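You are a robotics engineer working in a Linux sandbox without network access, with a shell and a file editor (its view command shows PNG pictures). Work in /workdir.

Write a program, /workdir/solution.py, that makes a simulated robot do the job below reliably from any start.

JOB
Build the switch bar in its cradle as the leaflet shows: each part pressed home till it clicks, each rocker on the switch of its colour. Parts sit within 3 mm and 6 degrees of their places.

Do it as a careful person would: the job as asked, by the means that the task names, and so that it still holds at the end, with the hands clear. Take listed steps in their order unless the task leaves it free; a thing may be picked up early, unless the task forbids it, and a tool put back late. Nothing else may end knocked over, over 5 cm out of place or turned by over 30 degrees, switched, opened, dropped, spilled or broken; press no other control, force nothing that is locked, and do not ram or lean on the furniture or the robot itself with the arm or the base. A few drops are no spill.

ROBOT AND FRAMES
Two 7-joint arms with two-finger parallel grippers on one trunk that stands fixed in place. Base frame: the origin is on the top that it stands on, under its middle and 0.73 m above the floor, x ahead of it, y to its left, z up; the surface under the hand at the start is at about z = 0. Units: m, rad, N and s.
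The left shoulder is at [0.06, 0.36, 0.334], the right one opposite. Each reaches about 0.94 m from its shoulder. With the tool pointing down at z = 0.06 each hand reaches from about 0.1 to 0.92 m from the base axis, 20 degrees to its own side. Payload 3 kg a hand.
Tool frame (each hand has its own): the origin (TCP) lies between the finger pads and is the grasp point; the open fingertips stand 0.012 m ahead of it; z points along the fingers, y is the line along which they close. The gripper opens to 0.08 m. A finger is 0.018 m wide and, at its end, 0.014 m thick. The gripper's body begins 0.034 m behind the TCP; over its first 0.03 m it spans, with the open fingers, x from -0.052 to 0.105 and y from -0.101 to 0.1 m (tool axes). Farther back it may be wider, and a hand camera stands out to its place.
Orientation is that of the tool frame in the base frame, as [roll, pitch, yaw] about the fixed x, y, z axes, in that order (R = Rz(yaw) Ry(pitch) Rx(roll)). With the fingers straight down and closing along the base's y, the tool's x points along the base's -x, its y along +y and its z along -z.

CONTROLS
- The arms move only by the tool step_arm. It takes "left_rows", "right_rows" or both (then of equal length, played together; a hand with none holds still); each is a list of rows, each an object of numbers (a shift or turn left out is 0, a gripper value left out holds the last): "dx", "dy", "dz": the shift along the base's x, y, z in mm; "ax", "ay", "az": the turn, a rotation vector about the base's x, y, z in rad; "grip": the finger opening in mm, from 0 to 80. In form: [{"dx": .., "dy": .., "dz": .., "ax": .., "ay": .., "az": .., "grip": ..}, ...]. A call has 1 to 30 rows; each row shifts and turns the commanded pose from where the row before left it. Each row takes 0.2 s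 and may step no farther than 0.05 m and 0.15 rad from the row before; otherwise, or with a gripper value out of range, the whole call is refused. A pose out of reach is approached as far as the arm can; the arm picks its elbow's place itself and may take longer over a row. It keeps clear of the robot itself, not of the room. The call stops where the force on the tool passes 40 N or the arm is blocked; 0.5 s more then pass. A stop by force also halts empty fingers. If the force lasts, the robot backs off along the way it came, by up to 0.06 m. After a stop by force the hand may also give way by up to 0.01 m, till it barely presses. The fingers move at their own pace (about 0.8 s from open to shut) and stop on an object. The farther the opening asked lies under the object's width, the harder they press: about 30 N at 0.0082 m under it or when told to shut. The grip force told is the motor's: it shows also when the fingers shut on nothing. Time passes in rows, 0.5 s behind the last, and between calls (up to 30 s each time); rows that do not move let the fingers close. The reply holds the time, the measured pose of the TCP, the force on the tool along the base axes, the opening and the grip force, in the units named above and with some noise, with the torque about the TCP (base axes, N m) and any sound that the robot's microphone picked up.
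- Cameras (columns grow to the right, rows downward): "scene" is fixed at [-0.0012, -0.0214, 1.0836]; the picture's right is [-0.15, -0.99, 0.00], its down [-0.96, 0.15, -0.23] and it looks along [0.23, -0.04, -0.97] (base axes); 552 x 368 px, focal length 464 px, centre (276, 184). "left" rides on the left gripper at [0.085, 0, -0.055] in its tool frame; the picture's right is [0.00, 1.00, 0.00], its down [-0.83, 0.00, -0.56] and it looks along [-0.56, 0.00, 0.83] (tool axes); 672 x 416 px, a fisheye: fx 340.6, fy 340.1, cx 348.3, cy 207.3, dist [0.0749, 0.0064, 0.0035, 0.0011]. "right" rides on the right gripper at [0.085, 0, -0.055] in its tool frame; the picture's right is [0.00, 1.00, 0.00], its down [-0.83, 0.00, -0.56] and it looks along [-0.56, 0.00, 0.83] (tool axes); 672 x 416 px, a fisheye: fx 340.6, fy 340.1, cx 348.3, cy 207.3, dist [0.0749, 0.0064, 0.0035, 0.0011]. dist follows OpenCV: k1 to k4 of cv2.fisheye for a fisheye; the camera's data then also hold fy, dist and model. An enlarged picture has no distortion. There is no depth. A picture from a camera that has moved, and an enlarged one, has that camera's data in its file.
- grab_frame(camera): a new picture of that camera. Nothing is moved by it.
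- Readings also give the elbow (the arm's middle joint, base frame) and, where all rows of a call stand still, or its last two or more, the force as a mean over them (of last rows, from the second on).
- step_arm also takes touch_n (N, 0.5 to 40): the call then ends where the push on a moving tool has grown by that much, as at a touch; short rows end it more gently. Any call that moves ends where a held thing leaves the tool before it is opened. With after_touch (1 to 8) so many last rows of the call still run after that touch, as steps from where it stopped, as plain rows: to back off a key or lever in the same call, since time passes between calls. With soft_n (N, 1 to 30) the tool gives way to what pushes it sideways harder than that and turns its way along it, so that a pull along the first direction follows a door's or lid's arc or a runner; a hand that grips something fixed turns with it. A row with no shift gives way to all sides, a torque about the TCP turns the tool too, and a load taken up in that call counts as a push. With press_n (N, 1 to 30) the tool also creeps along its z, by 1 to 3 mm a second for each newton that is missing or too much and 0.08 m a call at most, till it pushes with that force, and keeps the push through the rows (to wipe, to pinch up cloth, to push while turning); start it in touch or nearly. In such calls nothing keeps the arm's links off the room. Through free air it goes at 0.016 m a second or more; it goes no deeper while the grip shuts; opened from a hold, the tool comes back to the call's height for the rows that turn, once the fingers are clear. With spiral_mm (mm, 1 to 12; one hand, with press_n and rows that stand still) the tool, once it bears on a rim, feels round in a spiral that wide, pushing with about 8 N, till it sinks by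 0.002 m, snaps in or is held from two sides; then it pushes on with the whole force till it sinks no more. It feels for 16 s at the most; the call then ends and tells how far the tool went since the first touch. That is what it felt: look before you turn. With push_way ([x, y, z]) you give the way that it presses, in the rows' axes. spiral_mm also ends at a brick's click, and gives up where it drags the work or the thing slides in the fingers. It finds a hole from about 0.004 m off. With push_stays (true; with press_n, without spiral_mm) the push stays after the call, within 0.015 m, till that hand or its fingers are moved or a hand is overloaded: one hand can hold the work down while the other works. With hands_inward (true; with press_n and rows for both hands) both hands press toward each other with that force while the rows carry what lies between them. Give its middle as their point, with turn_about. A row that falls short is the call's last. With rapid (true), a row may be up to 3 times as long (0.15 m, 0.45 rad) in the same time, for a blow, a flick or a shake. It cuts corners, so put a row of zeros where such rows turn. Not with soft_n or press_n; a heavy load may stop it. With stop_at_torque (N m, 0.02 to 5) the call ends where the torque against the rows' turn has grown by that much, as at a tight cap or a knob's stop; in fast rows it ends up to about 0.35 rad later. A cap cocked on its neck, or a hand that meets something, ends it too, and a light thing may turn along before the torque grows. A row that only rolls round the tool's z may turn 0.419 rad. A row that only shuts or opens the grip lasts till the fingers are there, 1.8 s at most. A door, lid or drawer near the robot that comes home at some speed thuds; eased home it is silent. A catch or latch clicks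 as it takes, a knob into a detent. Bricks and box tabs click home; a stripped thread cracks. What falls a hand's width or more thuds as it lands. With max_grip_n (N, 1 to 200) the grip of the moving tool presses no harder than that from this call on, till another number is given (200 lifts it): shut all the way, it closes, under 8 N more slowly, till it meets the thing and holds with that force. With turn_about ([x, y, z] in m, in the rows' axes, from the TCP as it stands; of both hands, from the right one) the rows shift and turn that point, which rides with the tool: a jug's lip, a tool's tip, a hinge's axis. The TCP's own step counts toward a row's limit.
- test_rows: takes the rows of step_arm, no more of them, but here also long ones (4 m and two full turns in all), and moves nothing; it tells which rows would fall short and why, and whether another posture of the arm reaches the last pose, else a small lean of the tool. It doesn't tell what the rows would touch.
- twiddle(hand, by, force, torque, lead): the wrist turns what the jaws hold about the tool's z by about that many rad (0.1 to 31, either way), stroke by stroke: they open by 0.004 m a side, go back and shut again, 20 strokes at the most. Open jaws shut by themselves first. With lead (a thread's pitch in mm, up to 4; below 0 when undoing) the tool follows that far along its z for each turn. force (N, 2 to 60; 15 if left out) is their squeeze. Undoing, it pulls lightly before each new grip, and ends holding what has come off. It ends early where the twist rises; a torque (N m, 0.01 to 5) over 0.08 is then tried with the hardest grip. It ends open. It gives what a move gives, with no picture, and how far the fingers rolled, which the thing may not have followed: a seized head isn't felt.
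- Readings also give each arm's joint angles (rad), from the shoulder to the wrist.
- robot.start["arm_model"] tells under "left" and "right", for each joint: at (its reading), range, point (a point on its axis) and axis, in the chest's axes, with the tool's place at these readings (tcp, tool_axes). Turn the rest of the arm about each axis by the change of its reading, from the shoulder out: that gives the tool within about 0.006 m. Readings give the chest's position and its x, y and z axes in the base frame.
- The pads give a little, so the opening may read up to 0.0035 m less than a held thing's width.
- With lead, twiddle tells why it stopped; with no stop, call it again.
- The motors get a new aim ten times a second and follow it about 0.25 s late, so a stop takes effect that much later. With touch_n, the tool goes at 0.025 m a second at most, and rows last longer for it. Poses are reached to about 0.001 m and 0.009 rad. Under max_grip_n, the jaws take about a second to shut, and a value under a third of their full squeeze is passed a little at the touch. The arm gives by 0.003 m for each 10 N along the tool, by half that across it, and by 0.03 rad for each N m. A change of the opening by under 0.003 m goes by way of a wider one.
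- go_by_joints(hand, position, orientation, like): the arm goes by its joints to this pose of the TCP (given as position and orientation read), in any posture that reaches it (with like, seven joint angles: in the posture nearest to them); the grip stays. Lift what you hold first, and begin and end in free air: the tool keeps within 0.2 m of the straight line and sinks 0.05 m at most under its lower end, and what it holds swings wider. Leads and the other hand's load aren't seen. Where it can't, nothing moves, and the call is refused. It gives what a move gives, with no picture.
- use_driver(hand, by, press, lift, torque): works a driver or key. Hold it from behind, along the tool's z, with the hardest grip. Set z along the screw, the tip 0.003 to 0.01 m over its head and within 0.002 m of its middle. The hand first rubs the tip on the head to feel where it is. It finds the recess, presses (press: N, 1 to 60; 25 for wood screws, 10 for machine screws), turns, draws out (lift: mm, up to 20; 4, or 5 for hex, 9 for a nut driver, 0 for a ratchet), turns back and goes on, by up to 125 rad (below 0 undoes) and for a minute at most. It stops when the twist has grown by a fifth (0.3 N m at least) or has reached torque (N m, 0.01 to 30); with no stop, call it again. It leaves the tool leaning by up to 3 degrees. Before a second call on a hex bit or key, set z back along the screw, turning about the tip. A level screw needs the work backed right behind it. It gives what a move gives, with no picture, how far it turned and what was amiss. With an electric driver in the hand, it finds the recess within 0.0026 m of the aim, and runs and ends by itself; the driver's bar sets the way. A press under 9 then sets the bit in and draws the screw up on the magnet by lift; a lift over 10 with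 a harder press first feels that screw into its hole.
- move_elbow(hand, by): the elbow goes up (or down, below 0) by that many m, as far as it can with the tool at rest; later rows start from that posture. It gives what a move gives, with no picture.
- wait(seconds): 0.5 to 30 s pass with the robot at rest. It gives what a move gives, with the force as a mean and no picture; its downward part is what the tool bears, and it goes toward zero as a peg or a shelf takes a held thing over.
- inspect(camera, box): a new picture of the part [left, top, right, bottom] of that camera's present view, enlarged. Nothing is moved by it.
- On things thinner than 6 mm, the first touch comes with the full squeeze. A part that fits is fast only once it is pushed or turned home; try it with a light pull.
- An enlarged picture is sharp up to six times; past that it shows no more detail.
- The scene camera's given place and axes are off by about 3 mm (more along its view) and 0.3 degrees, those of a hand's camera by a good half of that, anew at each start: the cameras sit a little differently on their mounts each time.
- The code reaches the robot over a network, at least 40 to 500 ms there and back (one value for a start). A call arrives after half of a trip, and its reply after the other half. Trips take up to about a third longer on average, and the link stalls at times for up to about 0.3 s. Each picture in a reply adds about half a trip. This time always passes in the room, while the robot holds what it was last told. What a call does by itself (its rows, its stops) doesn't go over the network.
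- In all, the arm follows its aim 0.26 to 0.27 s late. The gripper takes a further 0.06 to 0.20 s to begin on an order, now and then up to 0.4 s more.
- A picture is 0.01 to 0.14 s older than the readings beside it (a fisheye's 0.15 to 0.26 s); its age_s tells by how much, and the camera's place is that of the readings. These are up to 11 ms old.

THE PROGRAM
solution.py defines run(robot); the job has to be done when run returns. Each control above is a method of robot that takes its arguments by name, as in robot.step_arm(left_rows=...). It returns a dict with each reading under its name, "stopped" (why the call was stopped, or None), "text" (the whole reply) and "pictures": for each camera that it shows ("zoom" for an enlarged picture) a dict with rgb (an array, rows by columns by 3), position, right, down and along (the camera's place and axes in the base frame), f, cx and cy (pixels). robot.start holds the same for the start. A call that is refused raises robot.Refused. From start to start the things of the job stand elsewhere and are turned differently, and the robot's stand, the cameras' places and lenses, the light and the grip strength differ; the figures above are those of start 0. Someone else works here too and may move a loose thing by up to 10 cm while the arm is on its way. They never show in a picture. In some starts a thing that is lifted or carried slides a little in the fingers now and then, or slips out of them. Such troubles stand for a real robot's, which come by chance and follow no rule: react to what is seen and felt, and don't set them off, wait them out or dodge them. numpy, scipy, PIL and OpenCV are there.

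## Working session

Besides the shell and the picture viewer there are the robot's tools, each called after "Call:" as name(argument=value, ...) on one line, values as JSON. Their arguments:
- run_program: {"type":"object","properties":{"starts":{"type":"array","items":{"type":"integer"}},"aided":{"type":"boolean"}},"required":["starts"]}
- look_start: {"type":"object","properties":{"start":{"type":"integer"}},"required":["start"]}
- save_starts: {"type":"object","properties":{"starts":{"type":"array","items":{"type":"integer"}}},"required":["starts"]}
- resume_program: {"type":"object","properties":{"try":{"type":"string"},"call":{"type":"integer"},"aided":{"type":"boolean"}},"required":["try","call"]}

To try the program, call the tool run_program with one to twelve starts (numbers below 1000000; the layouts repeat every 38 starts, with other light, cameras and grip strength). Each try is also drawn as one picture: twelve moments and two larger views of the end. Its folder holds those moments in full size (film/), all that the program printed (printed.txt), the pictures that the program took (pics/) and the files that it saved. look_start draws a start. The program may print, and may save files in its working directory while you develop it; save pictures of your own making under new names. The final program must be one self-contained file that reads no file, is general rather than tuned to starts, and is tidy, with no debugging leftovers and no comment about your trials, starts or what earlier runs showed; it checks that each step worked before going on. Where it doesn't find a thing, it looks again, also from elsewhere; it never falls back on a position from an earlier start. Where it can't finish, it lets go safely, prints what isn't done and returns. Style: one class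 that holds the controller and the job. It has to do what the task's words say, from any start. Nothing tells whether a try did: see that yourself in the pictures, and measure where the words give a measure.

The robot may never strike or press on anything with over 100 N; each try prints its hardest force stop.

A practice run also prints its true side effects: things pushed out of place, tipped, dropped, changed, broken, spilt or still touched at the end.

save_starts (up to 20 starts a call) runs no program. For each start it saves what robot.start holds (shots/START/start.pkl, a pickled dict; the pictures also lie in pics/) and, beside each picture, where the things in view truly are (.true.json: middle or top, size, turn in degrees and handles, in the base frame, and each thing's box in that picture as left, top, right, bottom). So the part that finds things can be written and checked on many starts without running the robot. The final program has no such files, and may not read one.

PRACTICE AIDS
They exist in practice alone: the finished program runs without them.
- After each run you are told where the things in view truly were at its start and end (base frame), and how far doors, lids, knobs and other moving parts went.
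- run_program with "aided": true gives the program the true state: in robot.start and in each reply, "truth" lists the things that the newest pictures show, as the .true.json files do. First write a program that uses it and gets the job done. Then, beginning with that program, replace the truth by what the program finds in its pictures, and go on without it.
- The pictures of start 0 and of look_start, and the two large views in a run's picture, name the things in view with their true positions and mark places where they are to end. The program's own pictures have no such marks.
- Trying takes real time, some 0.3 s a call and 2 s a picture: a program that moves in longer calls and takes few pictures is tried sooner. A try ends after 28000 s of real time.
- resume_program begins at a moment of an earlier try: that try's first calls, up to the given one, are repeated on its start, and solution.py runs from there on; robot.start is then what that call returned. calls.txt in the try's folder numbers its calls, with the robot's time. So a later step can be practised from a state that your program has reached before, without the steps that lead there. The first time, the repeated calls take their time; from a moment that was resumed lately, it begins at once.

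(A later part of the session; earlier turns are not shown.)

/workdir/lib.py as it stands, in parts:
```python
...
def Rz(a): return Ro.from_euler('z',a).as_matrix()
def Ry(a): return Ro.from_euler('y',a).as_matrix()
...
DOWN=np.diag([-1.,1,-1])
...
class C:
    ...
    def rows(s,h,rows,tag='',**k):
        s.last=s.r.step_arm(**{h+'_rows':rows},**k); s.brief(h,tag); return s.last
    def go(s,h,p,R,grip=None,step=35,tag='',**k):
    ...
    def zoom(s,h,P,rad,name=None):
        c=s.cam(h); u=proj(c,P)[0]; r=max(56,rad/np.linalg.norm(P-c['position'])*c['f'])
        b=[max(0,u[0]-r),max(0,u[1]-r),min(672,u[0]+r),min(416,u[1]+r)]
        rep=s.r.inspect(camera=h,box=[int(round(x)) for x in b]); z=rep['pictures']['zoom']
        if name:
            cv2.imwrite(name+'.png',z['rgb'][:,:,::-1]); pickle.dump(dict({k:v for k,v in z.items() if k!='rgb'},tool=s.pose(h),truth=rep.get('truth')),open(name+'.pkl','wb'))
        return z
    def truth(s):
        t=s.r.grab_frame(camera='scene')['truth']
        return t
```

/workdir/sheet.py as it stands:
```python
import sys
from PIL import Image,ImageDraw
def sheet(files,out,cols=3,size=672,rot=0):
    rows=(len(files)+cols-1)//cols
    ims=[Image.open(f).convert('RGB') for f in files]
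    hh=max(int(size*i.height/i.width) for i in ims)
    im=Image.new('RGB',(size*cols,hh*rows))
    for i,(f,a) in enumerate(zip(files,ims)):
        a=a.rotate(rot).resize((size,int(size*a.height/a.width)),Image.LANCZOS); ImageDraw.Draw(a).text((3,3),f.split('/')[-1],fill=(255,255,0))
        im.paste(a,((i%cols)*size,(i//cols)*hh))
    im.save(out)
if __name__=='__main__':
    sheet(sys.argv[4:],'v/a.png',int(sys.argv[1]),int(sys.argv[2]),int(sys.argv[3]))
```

View /workdir/v/a.png

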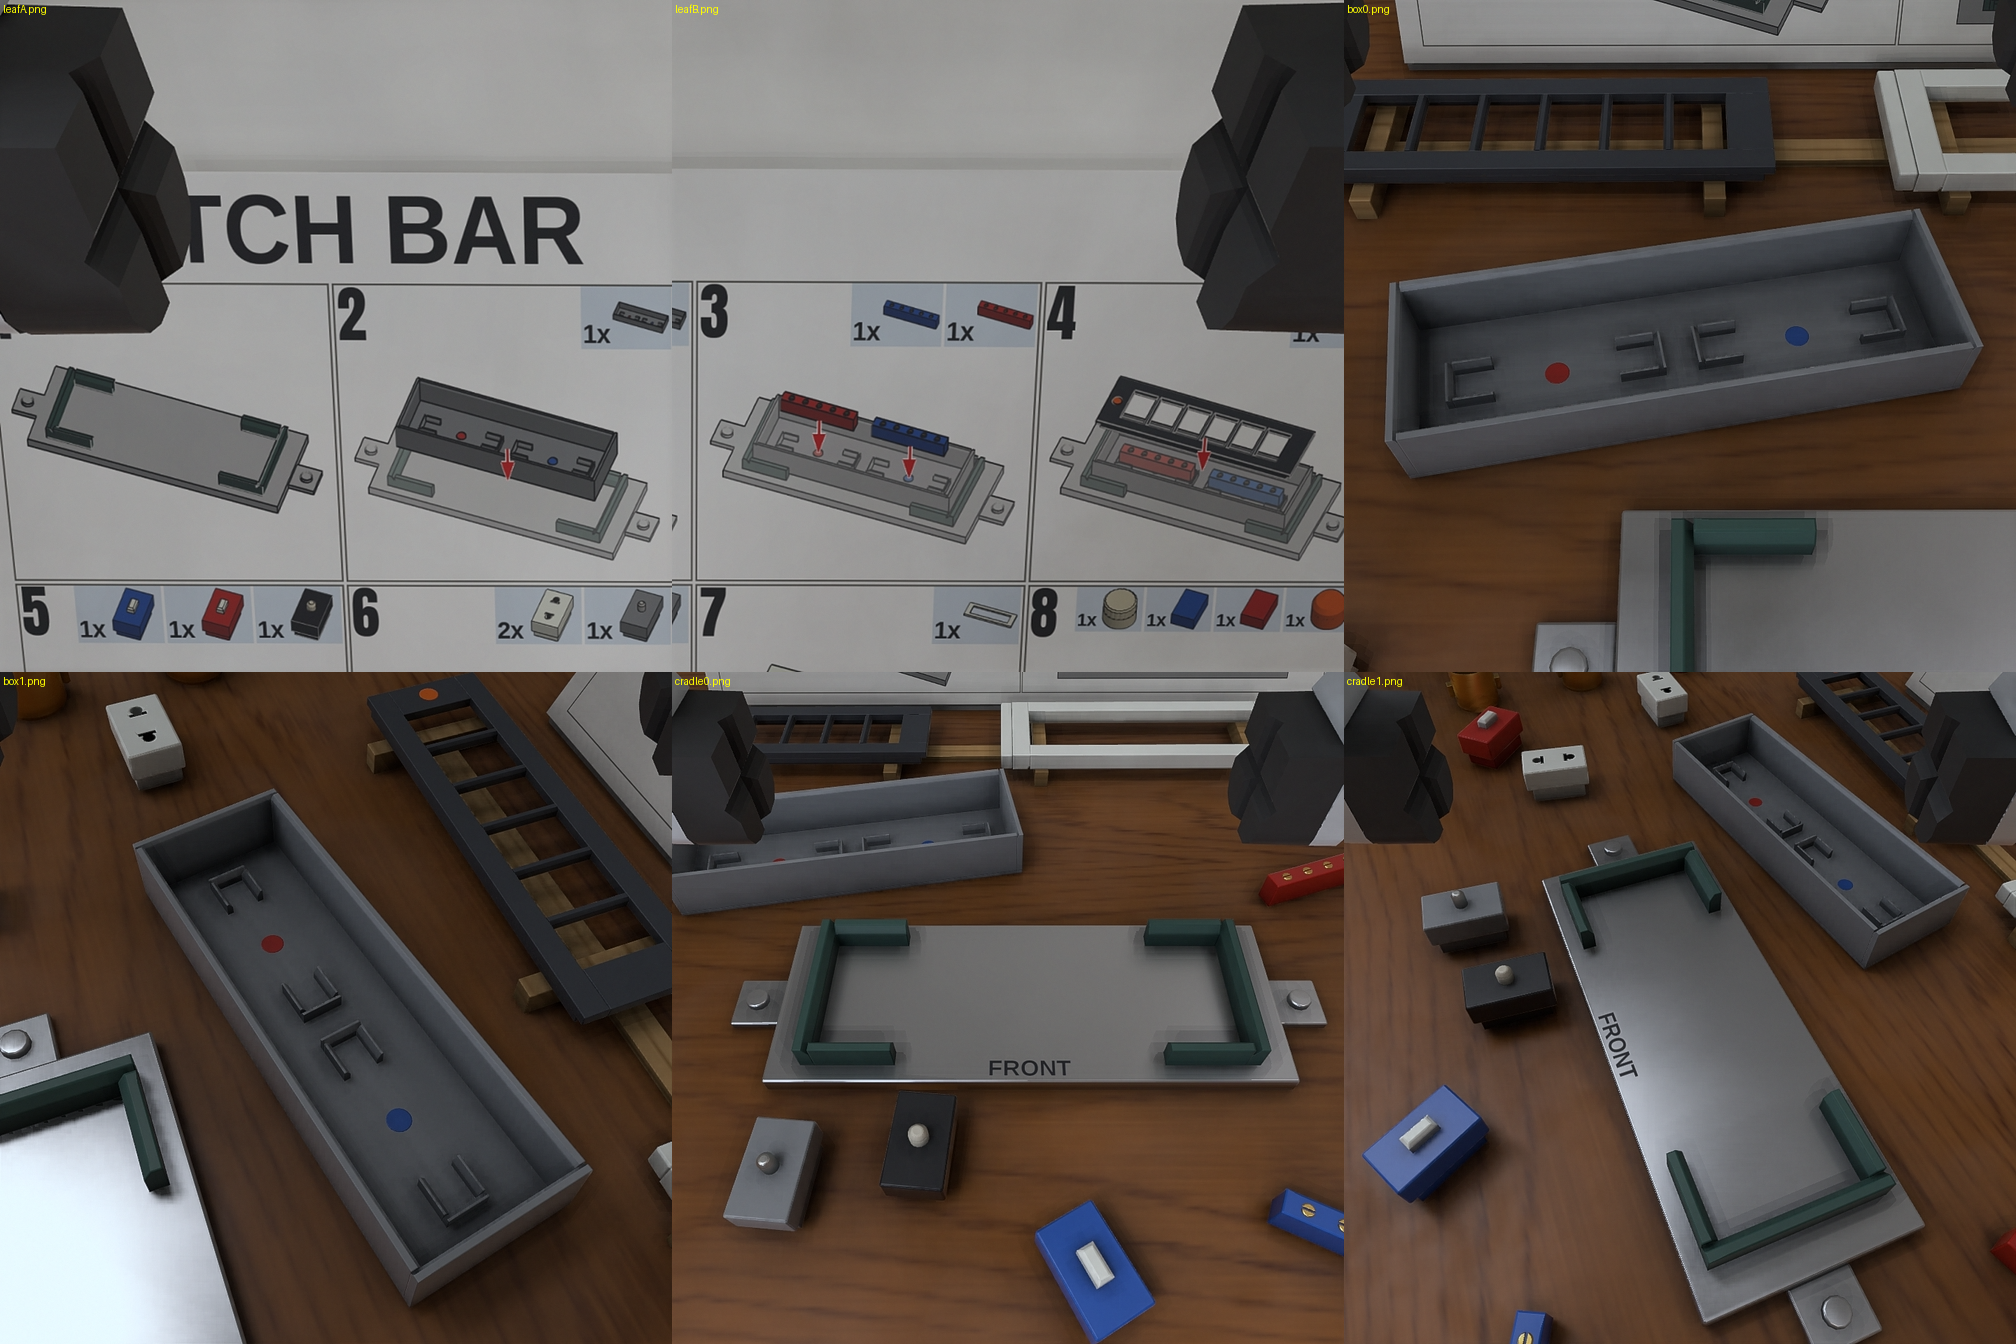

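```bash
cd /workdir; D=runs/005_start0; python3 sheet.py 3 500 180 $D/strip0.png $D/strip1.png $D/rocker0.png $D/rocker1.png $D/lens0.png $D/knob0.png; python3 -c "
import pickle
d=pickle.load(open('shots/0/start.pkl','rb'))
for s in (0,1,5,13):
    d=pickle.load(open(f'shots/{s}/start.pkl','rb'))
    print(d['arm_model']['right']['point'][0],d['arm_model']['left']['point'][0],d['chest position'],d['chest axes'][0],{k:v for k,v in d['pictures']['right'].items() if k in('f','fy','cx','cy','dist')})
import numpy as np
from scipy.spatial.transform import Rotation as Ro
np.set_printoptions(suppress=True,precision=4,linewidth=200)
for s in range(0,40,4):
  d=pickle.load(open(f'shots/{s}/start.pkl','rb'))
  for h in ('left','right'):
    R=Ro.from_euler('xyz',d[h+'_orientation']).as_matrix();c=d['pictures'][h]
    print(s,h,d[h+'_position'],R.T@(c['position']-d[h+'_position']),R.T@c['along'],R.T@c['right'],c['f'],c['cx'],c['cy'],d['arm_model'][h]['point'][0],d['chest position'])
"
```

```text
[0.06, -0.36, 0.0] [0.06, 0.36, 0.0] [-0.0002, 0.0, 0.3341] [1.0, 0.0, 0.0] {'f': 340.6, 'cx': 348.3, 'cy': 207.3, 'fy': 340.1, 'dist': array([0.0749, 0.0064, 0.0035, 0.0011])}
[0.06, -0.36, 0.0] [0.06, 0.36, 0.0] [-0.0001, -0.0, 0.334] [1.0, 0.0004, 0.0] {'f': 340.6, 'cx': 348.3, 'cy': 207.3, 'fy': 340.1, 'dist': array([0.0749, 0.0064, 0.0035, 0.0011])}
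[0.06, -0.36, 0.0] [0.06, 0.36, 0.0] [0.0, -0.0001, 0.334] [1.0, 0.0004, 0.0] {'f': 340.6, 'cx': 348.3, 'cy': 207.3, 'fy': 340.1, 'dist': array([0.0749, 0.0064, 0.0035, 0.0011])}
[0.06, -0.36, 0.0] [0.06, 0.36, 0.0] [0.0, -0.0, 0.3339] [1.0, 0.0004, 0.0] {'f': 340.6, 'cx': 348.3, 'cy': 207.3, 'fy': 340.1, 'dist': array([0.0749, 0.0064, 0.0035, 0.0011])}
0 left [0.5641, 0.2388, 0.3476] [ 0.0851 -0.0005 -0.0549] [-0.5622  0.0011  0.8271] [ 0.0018  1.     -0.    ] 340.6 348.3 207.3 [0.06, 0.36, 0.0] [-0.0002, 0.0, 0.3341]
0 right [0.5049, -0.1967, 0.3043] [ 0.0862 -0.0003 -0.0552] [-0.5622 -0.0003  0.827 ] [0.0013 1.     0.0012] 340.6 348.3 207.3 [0.06, -0.36, 0.0] [-0.0002, 0.0, 0.3341]
4 left [0.5777, 0.1709, 0.2557] [ 0.0851  0.0006 -0.0547] [-0.5617 -0.0009  0.8274] [-0.0001  1.      0.0011] 340.6 348.3 207.3 [0.06, 0.36, 0.0] [0.0, -0.0001, 0.3338]
4 right [0.5758, -0.3356, 0.2728] [ 0.0842  0.0008 -0.0551] [-0.5617 -0.0006  0.8273] [-0.001   1.     -0.0001] 340.6 348.3 207.3 [0.06, -0.36, 0.0] [0.0, -0.0001, 0.3338]
8 left [0.4945, 0.197, 0.2787] [ 0.0851 -0.0002 -0.0546] [-0.5624 -0.      0.8268] [-0.0009  1.     -0.0006] 340.6 348.3 207.3 [0.06, 0.36, 0.0] [0.0001, 0.0001, 0.3339]
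8 right [0.6412, -0.2351, 0.2543] [ 0.0856 -0.0006 -0.055 ] [-0.5627  0.0003  0.8266] [ 0.0001  1.     -0.0004] 340.6 348.3 207.3 [0.06, -0.36, 0.0] [0.0001, 0.0001, 0.3339]
12 left [0.5839, 0.1124, 0.3367] [ 0.0855  0.0005 -0.055 ] [-0.5618 -0.0003  0.8272] [-0.0008  1.     -0.0002] 340.6 348.3 207.3 [0.06, 0.36, 0.0] [0.0001, 0.0001, 0.3339]
12 right [0.589, -0.3641, 0.3411] [ 0.0849  0.0008 -0.0549] [-0.5618  0.0004  0.8273] [ 0.0006  1.     -0.0001] 340.6 348.3 207.3 [0.06, -0.36, 0.0] [0.0001, 0.0001, 0.3339]
16 left [0.5169, 0.2418, 0.2509] [ 0.0853 -0.0001 -0.0549] [-0.5619  0.001   0.8272] [ 0.0002  1.     -0.001 ] 340.6 348.3 207.3 [0.06, 0.36, 0.0] [0.0001, -0.0, 0.3339]
16 right [0.4678, -0.1285, 0.2478] [ 0.0853  0.0007 -0.0547] [-0.5619  0.0016  0.8271] [ 0.0017  1.     -0.0007] 340.6 348.3 207.3 [0.06, -0.36, 0.0] [0.0001, -0.0, 0.3339]
20 left [0.536, 0.4048, 0.2567] [ 0.0853 -0.0004 -0.0551] [-0.5618  0.0008  0.8273] [-0.0002  1.     -0.0011] 340.6 348.3 207.3 [0.06, 0.36, 0.0] [0.0002, -0.0, 0.3341]
20 right [0.5581, -0.0438, 0.2979] [ 0.086   0.0001 -0.0551] [-0.5619  0.0011  0.8272] [ 0.0009  1.     -0.0006] 340.6 348.3 207.3 [0.06, -0.36, 0.0] [0.0002, -0.0, 0.3341]
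24 left [0.5013, 0.2276, 0.2953] [ 0.0852 -0.0003 -0.0547] [-0.5618 -0.0004  0.8272] [-0.0014  1.     -0.0004] 340.6 348.3 207.3 [0.06, 0.36, 0.0] [0.0001, -0.0001, 0.334]
24 right [0.5287, -0.1839, 0.2821] [ 0.0858 -0.0002 -0.0554] [-0.5618  0.0007  0.8273] [-0.0007  1.     -0.0013] 340.6 348.3 207.3 [0.06, -0.36, 0.0] [0.0001, -0.0001, 0.334]
28 left [0.5995, 0.3271, 0.3485] [ 0.0856 -0.0002 -0.055 ] [-0.5616 -0.0004  0.8275] [0.0001 1.     0.0005] 340.6 348.3 207.3 [0.06, 0.36, 0.0] [0.0, 0.0001, 0.3343]
28 right [0.5176, -0.2314, 0.343] [ 0.0857  0.0006 -0.0553] [-0.5617 -0.0011  0.8273] [0.0002 1.     0.0015] 340.6 348.3 207.3 [0.06, -0.36, 0.0] [0.0, 0.0001, 0.3343]
32 left [0.5925, 0.3467, 0.2496] [ 0.0848  0.0008 -0.0548] [-0.563  -0.0016  0.8264] [-0.0014  1.      0.0009] 340.6 348.3 207.3 [0.06, 0.36, 0.0] [-0.0001, 0.0, 0.334]
32 right [0.5455, -0.1564, 0.2782] [ 0.0844  0.0001 -0.0548] [-0.5628 -0.0003  0.8267] [-0.0008  1.     -0.0001] 340.6 348.3 207.3 [0.06, -0.36, 0.0] [-0.0001, 0.0, 0.334]
36 left [0.4793, 0.3797, 0.2957] [ 0.0849 -0.0002 -0.0549] [-0.564   0.0002  0.8259] [0.0009 1.     0.0003] 340.6 348.3 207.3 [0.06, 0.36, 0.0] [0.0001, -0.0002, 0.334]
36 right [0.5369, 0.0284, 0.3441] [ 0.0849 -0.0008 -0.0548] [-0.564   0.0011  0.8257] [ 0.0009  1.     -0.0008] 340.6 348.3 207.3 [0.06, -0.36, 0.0] [0.0001, -0.0002, 0.334]
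```

View /workdir/v/a.png

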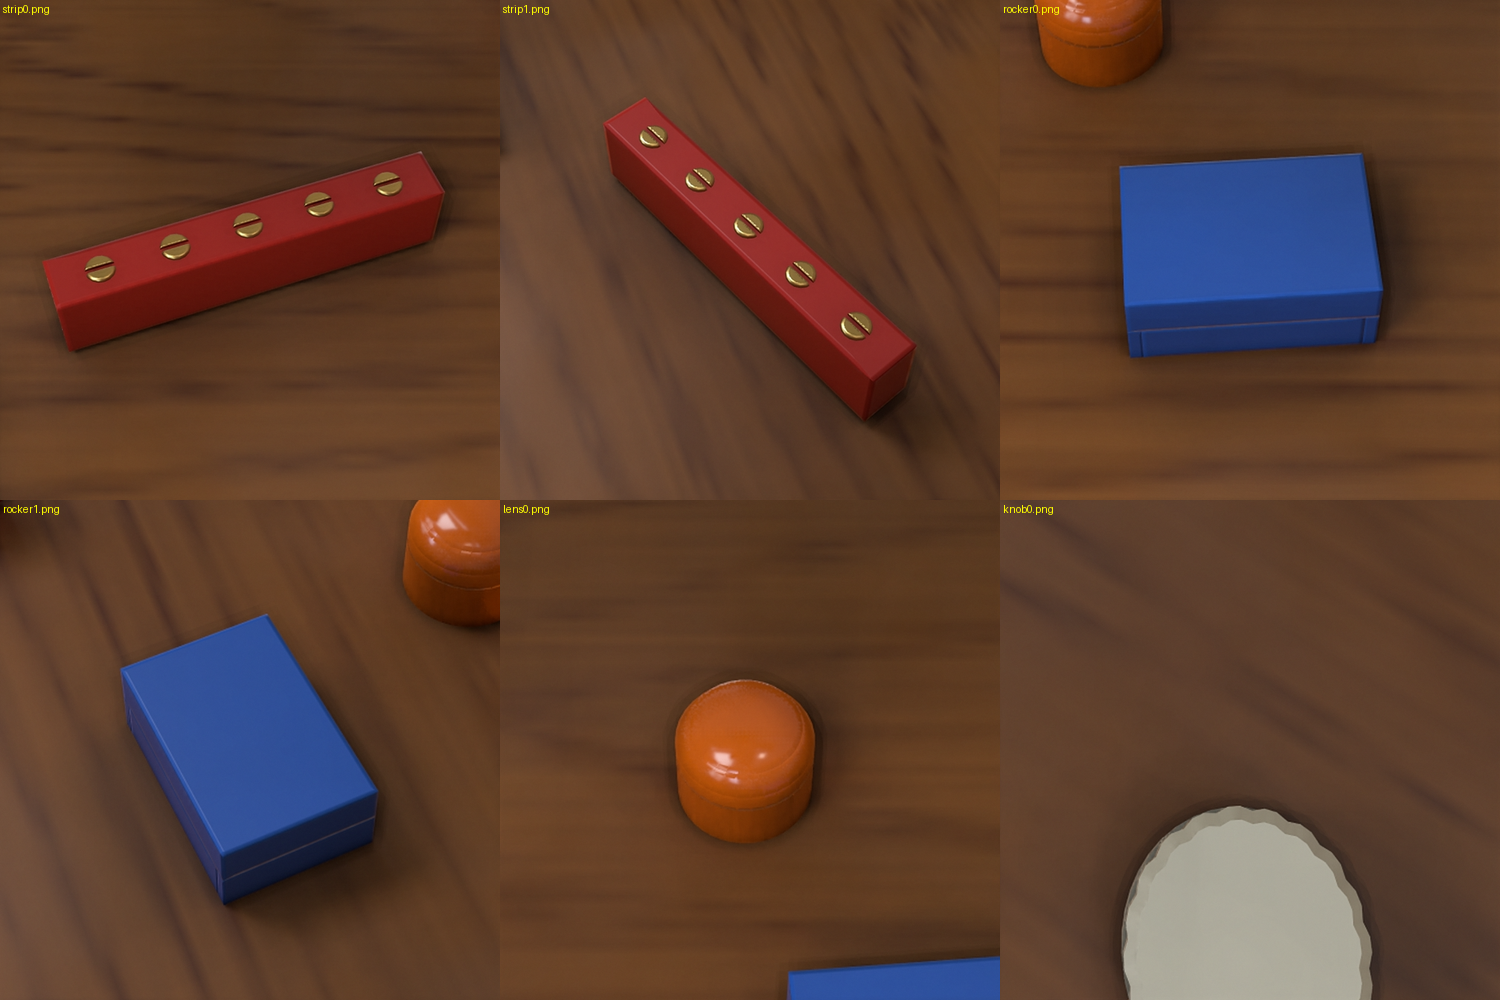

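```bash
cd /workdir; sed -i 's/^    def truth(s):/    def full(s,h,name):\n        rep=s.r.grab_frame(camera=h); z=rep["pictures"][h]\n        cv2.imwrite(name+".png",z["rgb"][:,:,::-1]); pickle.dump(dict({k:v for k,v in z.items() if k!="rgb"},tool=s.pose(h),truth=rep.get("truth")),open(name+".pkl","wb"))\n    def truth(s):/' lib.py
cat > solution.py <<'E'
import sys; sys.path.insert(0,'/workdir')
from lib import *
def run(robot):
    c=C(robot)
    c.go('left',[0.40,0.45,0.30],DOWN)
    h='right'
    def view(k,P,r,yaw,dist,tilt=0):
        P=np.array(P); R=Rz(yaw)@Ry(tilt)@DOWN
        al=R@[-.562,0,.827]; p=P-al*dist-R@[.085,0,-.055]
        c.go(h,p,R,tag=k); c.zoom(h,P,r,k)
    c.go(h,[.35,-.1,.25],DOWN)
    for j,yaw in enumerate((0,1.57,0,-1.57)):
        view(f'cr{j}',[.29,-.05,.005],.125,yaw,.26,0.6 if j==2 else 0)
        c.zoom(h,np.array([.29,.025,.005]),.05,f'crL{j}'); c.zoom(h,np.array([.29,-.125,.005]),.05,f'crR{j}')
        view(f'bx{j}',[.393,.032,.013],.1,yaw,.24,0.6 if j==2 else 0)
        c.zoom(h,np.array([.385,.08,.013]),.05,f'bxL{j}')
    for j,(yaw,t,d) in enumerate(((0,0,.17),(0,0.6,.18),(1.0,-.5,.22))):
        for k,P in dict(sw=[.254,.177,.013],pilot=[.224,-.02,.014],dim=[.214,.031,.014],out=[.282,.128,.011]).items():
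            view(f'{k}{j}',P,.026,yaw,d,t)
    c.go(h,[.35,0,.2],DOWN)
    for j,(yaw,t,d) in enumerate(((0,0,.22),(0,.45,.22),(0,-.55,.26))):
        for k,P in dict(grid=[.487,.084,.015],plate=[.488,-.136,.015]).items():
            view(f'{k}{j}',P,.1,yaw,d,t); c.zoom(h,np.array(P)+[0,.06,0],.04,f'{k}L{j}')
    c.go(h,[.35,-.1,.25],DOWN)
    print(robot.test_rows(right_rows=[dict(dx=-104,dy=-313,dz=-100),dict(dz=-140)]))
    # gripper seen from the other hand
    c.go(h,[.38,-.05,.20],Rz(1.57)@DOWN)
    h='left'
    view('gripA',[.38,-.05,.22],.12,-1.57,.3,-.7)
    c.rows('right',[dict(grip=10)]); c.zoom(h,np.array([.38,-.05,.22]),.07,'gripB')
    c.go('right',[.38,-.05,.20],DOWN); c.zoom(h,np.array([.38,-.05,.23]),.13,'gripC')
    c.full('right','closed')
E
```

```text
(no output)
```

Call:
run_program(starts=[0], aided=true)

```text
start 0: the program ran to its end; ended at 100 s after 83 calls; force stops 0; side effects: none; picture: runs/006_start0/film.png
truly, at the start (base frame, m): grey back box middle [0.393, 0.032, 0.013], turned -80.0 degrees; red terminal strip middle [0.37, -0.211, 0.008], turned -70.0 degrees; blue terminal strip middle [0.191, -0.174, 0.008], turned 65.0 degrees; black grid middle [0.487, 0.084, 0.015], turned -90.0 degrees; black pilot module middle [0.224, -0.02, 0.014], turned 85.0 degrees; red switch module middle [0.254, 0.177, 0.013], turned 136.0 degrees; blue switch module middle [0.182, -0.078, 0.013], turned 119.0 degrees; grey dimmer module middle [0.214, 0.031, 0.014], turned 85.0 degrees; white outlet module middle [0.282, 0.128, 0.011], turned -100.0 degrees; white outlet module middle [0.369, 0.183, 0.011], turned -178.0 degrees; white face plate middle [0.488, -0.136, 0.015], turned -90.0 degrees; orange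 lens middle [0.438, -0.274, 0.007], turned 105.0 degrees; red rocker middle [0.189, -0.254, 0.006], turned 51.0 degrees; blue rocker middle [0.4, -0.293, 0.006], turned 4.0 degrees; cream dimmer knob middle [0.246, -0.413, 0.008], turned 60.0 degrees; switch bar leaflet middle [0.636, -0.06, 0.133], turned -90.0 degrees
truly, at the end (base frame, m): grey back box middle [0.393, 0.032, 0.013], turned -80.0 degrees; red terminal strip middle [0.37, -0.211, 0.008], turned -70.0 degrees; blue terminal strip middle [0.191, -0.174, 0.008], turned 65.0 degrees; black grid middle [0.487, 0.084, 0.015], turned -90.0 degrees; black pilot module middle [0.224, -0.02, 0.014], turned 85.0 degrees; red switch module middle [0.254, 0.177, 0.013], turned 136.0 degrees; blue switch module middle [0.182, -0.078, 0.013], turned 119.0 degrees; grey dimmer module middle [0.214, 0.031, 0.014], turned 85.0 degrees; white outlet module middle [0.282, 0.128, 0.011], turned -100.0 degrees; white outlet module middle [0.369, 0.183, 0.011], turned -178.0 degrees; white face plate middle [0.488, -0.136, 0.015], turned -90.0 degrees; orange lens middle [0.438, -0.274, 0.007], turned 105.0 degrees; red rocker middle [0.189, -0.254, 0.006], turned 51.0 degrees; blue rocker middle [0.4, -0.293, 0.006], turned 4.0 degrees; cream dimmer knob middle [0.246, -0.413, 0.008], turned 60.0 degrees; frame rest middle [0.488, -0.026, 0.005], turned -90.0 degrees
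 [0.064, 0.009, 0.015], 'yaw': 65.0, 'tilt': 0, 'foot_top_z': [0.0, 0.015]}, {'name': 'black grid', 'centre': [0.487, 0.084, 0.015], 'size': [0.174, 0.05, 0.009], 'yaw': -90.0, 'tilt': 0, 'foot_top_z': [0.01, 0.019]}, {'name': 'black pilot module', 'centre': [0.224, -0.02, 0.014], 'size': [0.022, 0.036, 0.027], 'yaw': 85.0, 'tilt': 0, 'foot_top_z': [0.0, 0.028]}, {'name': 'red switch module', 'centre': [0.254, 0.177, 0.013], 'size': [0.022, 0.036, 0.026], 'yaw': 136.0, 'tilt': 0, 'foot_top_z': [0.0, 0.026]}, {'name': 'blue switch module', 'centre': [0.182, -0.078, 0.013], 'size': [0.022, 0.036, 0.026], 'yaw': 119.0, 'tilt': 0, 'foot_top_z': [0.0, 0.026]}, {'name': 'grey dimmer module', 'centre': [0.214, 0.031, 0.014], 'size': [0.022, 0.036, 0.028], 'yaw': 85.0, 'tilt': 0, 'foot_top_z': [0.0, 0.029]}, {'name': 'white outlet module', 'centre': [0.282, 0.128, 0.011], 'size': [0.022, 0.036, 0.021], 'yaw': -100.0, 'tilt': 0, 'foot_top_z': [0.0, 0.021]}, {'name': 'white outlet module', 'centre': [0.369, 0.183, 0.011], 'size': [0.022, 0.036, 0.021], 'yaw': -178.0, 'tilt': 0, 'foot_top_z': [0.0, 0.021]}, {'name': 'white face plate', 'centre': [0.488, -0.136, 0.015], 'size': [0.178, 0.058, 0.009], 'yaw': -90.0, 'tilt': 0, 'foot_top_z': [0.01, 0.019]}, {'name': 'orange lens', 'centre': [0.438, -0.274, 0.007], 'size': [0.016, 0.016, 0.014], 'yaw': 105.0, 'tilt': 0, 'foot_top_z': [0.0, 0.014]}, {'name': 'red rocker', 'centre': [0.189, -0.254, 0.006], 'size': [0.019, 0.028, 0.011], 'yaw': 51.0, 'tilt': 0, 'foot_top_z': [0.0, 0.011]}, {'name': 'blue rocker', 'centre': [0.4, -0.293, 0.006], 'size': [0.019, 0.028, 0.011], 'yaw': 4.0, 'tilt': 0, 'foot_top_z': [0.0, 0.011]}, {'name': 'cream dimmer knob', 'centre': [0.246, -0.413, 0.008], 'size': [0.02, 0.02, 0.015], 'yaw': 60.0, 'tilt': 0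, 'foot_top_z': [0.0, 0.015]}, {'name': 'yellow bulb', 'centre': [0.435, 0.56, 0.041], 'size': [0.045, 0.045, 0.073], 'yaw': -90.0, 'tilt': 0, 'foot_top_z': [0.004, 0.077]}], 'pictures': {}}
 89.5 right [0.3809, -0.0499, 0.1992] [-3.14, 0.002, -1.567] F [0.1, 0.2, 0.2] T [0.01, 0.0, 0.01] w 0.0801 0.0 stop None []
gripA 93.4 left [0.382, 0.1397, 0.3124] [-3.138, 0.695, 1.576] F [-0.1, -0.2, -0.1] T [0.03, 0.05, -0.02] w 0.0797 0.1 stop None []
 95.2 right [0.3808, -0.05, 0.1991] [-3.14, 0.001, -1.569] F [0.1, 0.3, 0.6] T [0.01, 0.0, 0.0] w 0.0101 0.0 stop None []
 99.3 right [0.3798, -0.0497, 0.2012] [3.14, -0.003, 3.138] F [0.1, -0.4, 0.6] T [-0.03, -0.01, -0.01] w 0.0101 0.0 stop None []
```

```bash
cd /workdir; D=runs/006_start0; grep -o "{'stopped.\{0,700\}" $D/printed.txt | cut -c1-700; grep -c "reach" $D/printed.txt; python3 sheet.py 4 500 180 $D/{sw,pilot,dim,out}0.png $D/{sw,pilot,dim,out}1.png $D/{sw,pilot,dim,out}2.png; cp v/a.png v/b.png;  python3 sheet.py 3 660 180 $D/gridL{0,1,2}.png $D/plateL{0,1,2}.png $D/grip{A,B,C}.png
```

```text
{'stopped': None, 'text': 'right hand would fall short: row 1, 2 (row 1: joint 4 at its end (1 is at the shoulder); short by 0.157 m and 0.0 rad; no clear posture reaches the last pose from here; it does with the tool turned by [0.0, 0.262, 0.0] rad about the base axes)', 'right hand would fall short': 'row 1, 2 (row 1: joint 4 at its end (1 is at the shoulder); short by 0.157 m and 0.0 rad; no clear posture reaches the last pose from here; it does with the tool turned by [0.0, 0.262, 0.0] rad about the base axes)', 'truth': [{'name': 'grey back box', 'centre': [0.393, 0.032, 0.013], 'size': [0.174, 0.056, 0.026], 'yaw': -80.0, 'tilt': 0, 'foot_top_z': [0.0, 0.026]}, {'name': 'red terminal s
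3
```

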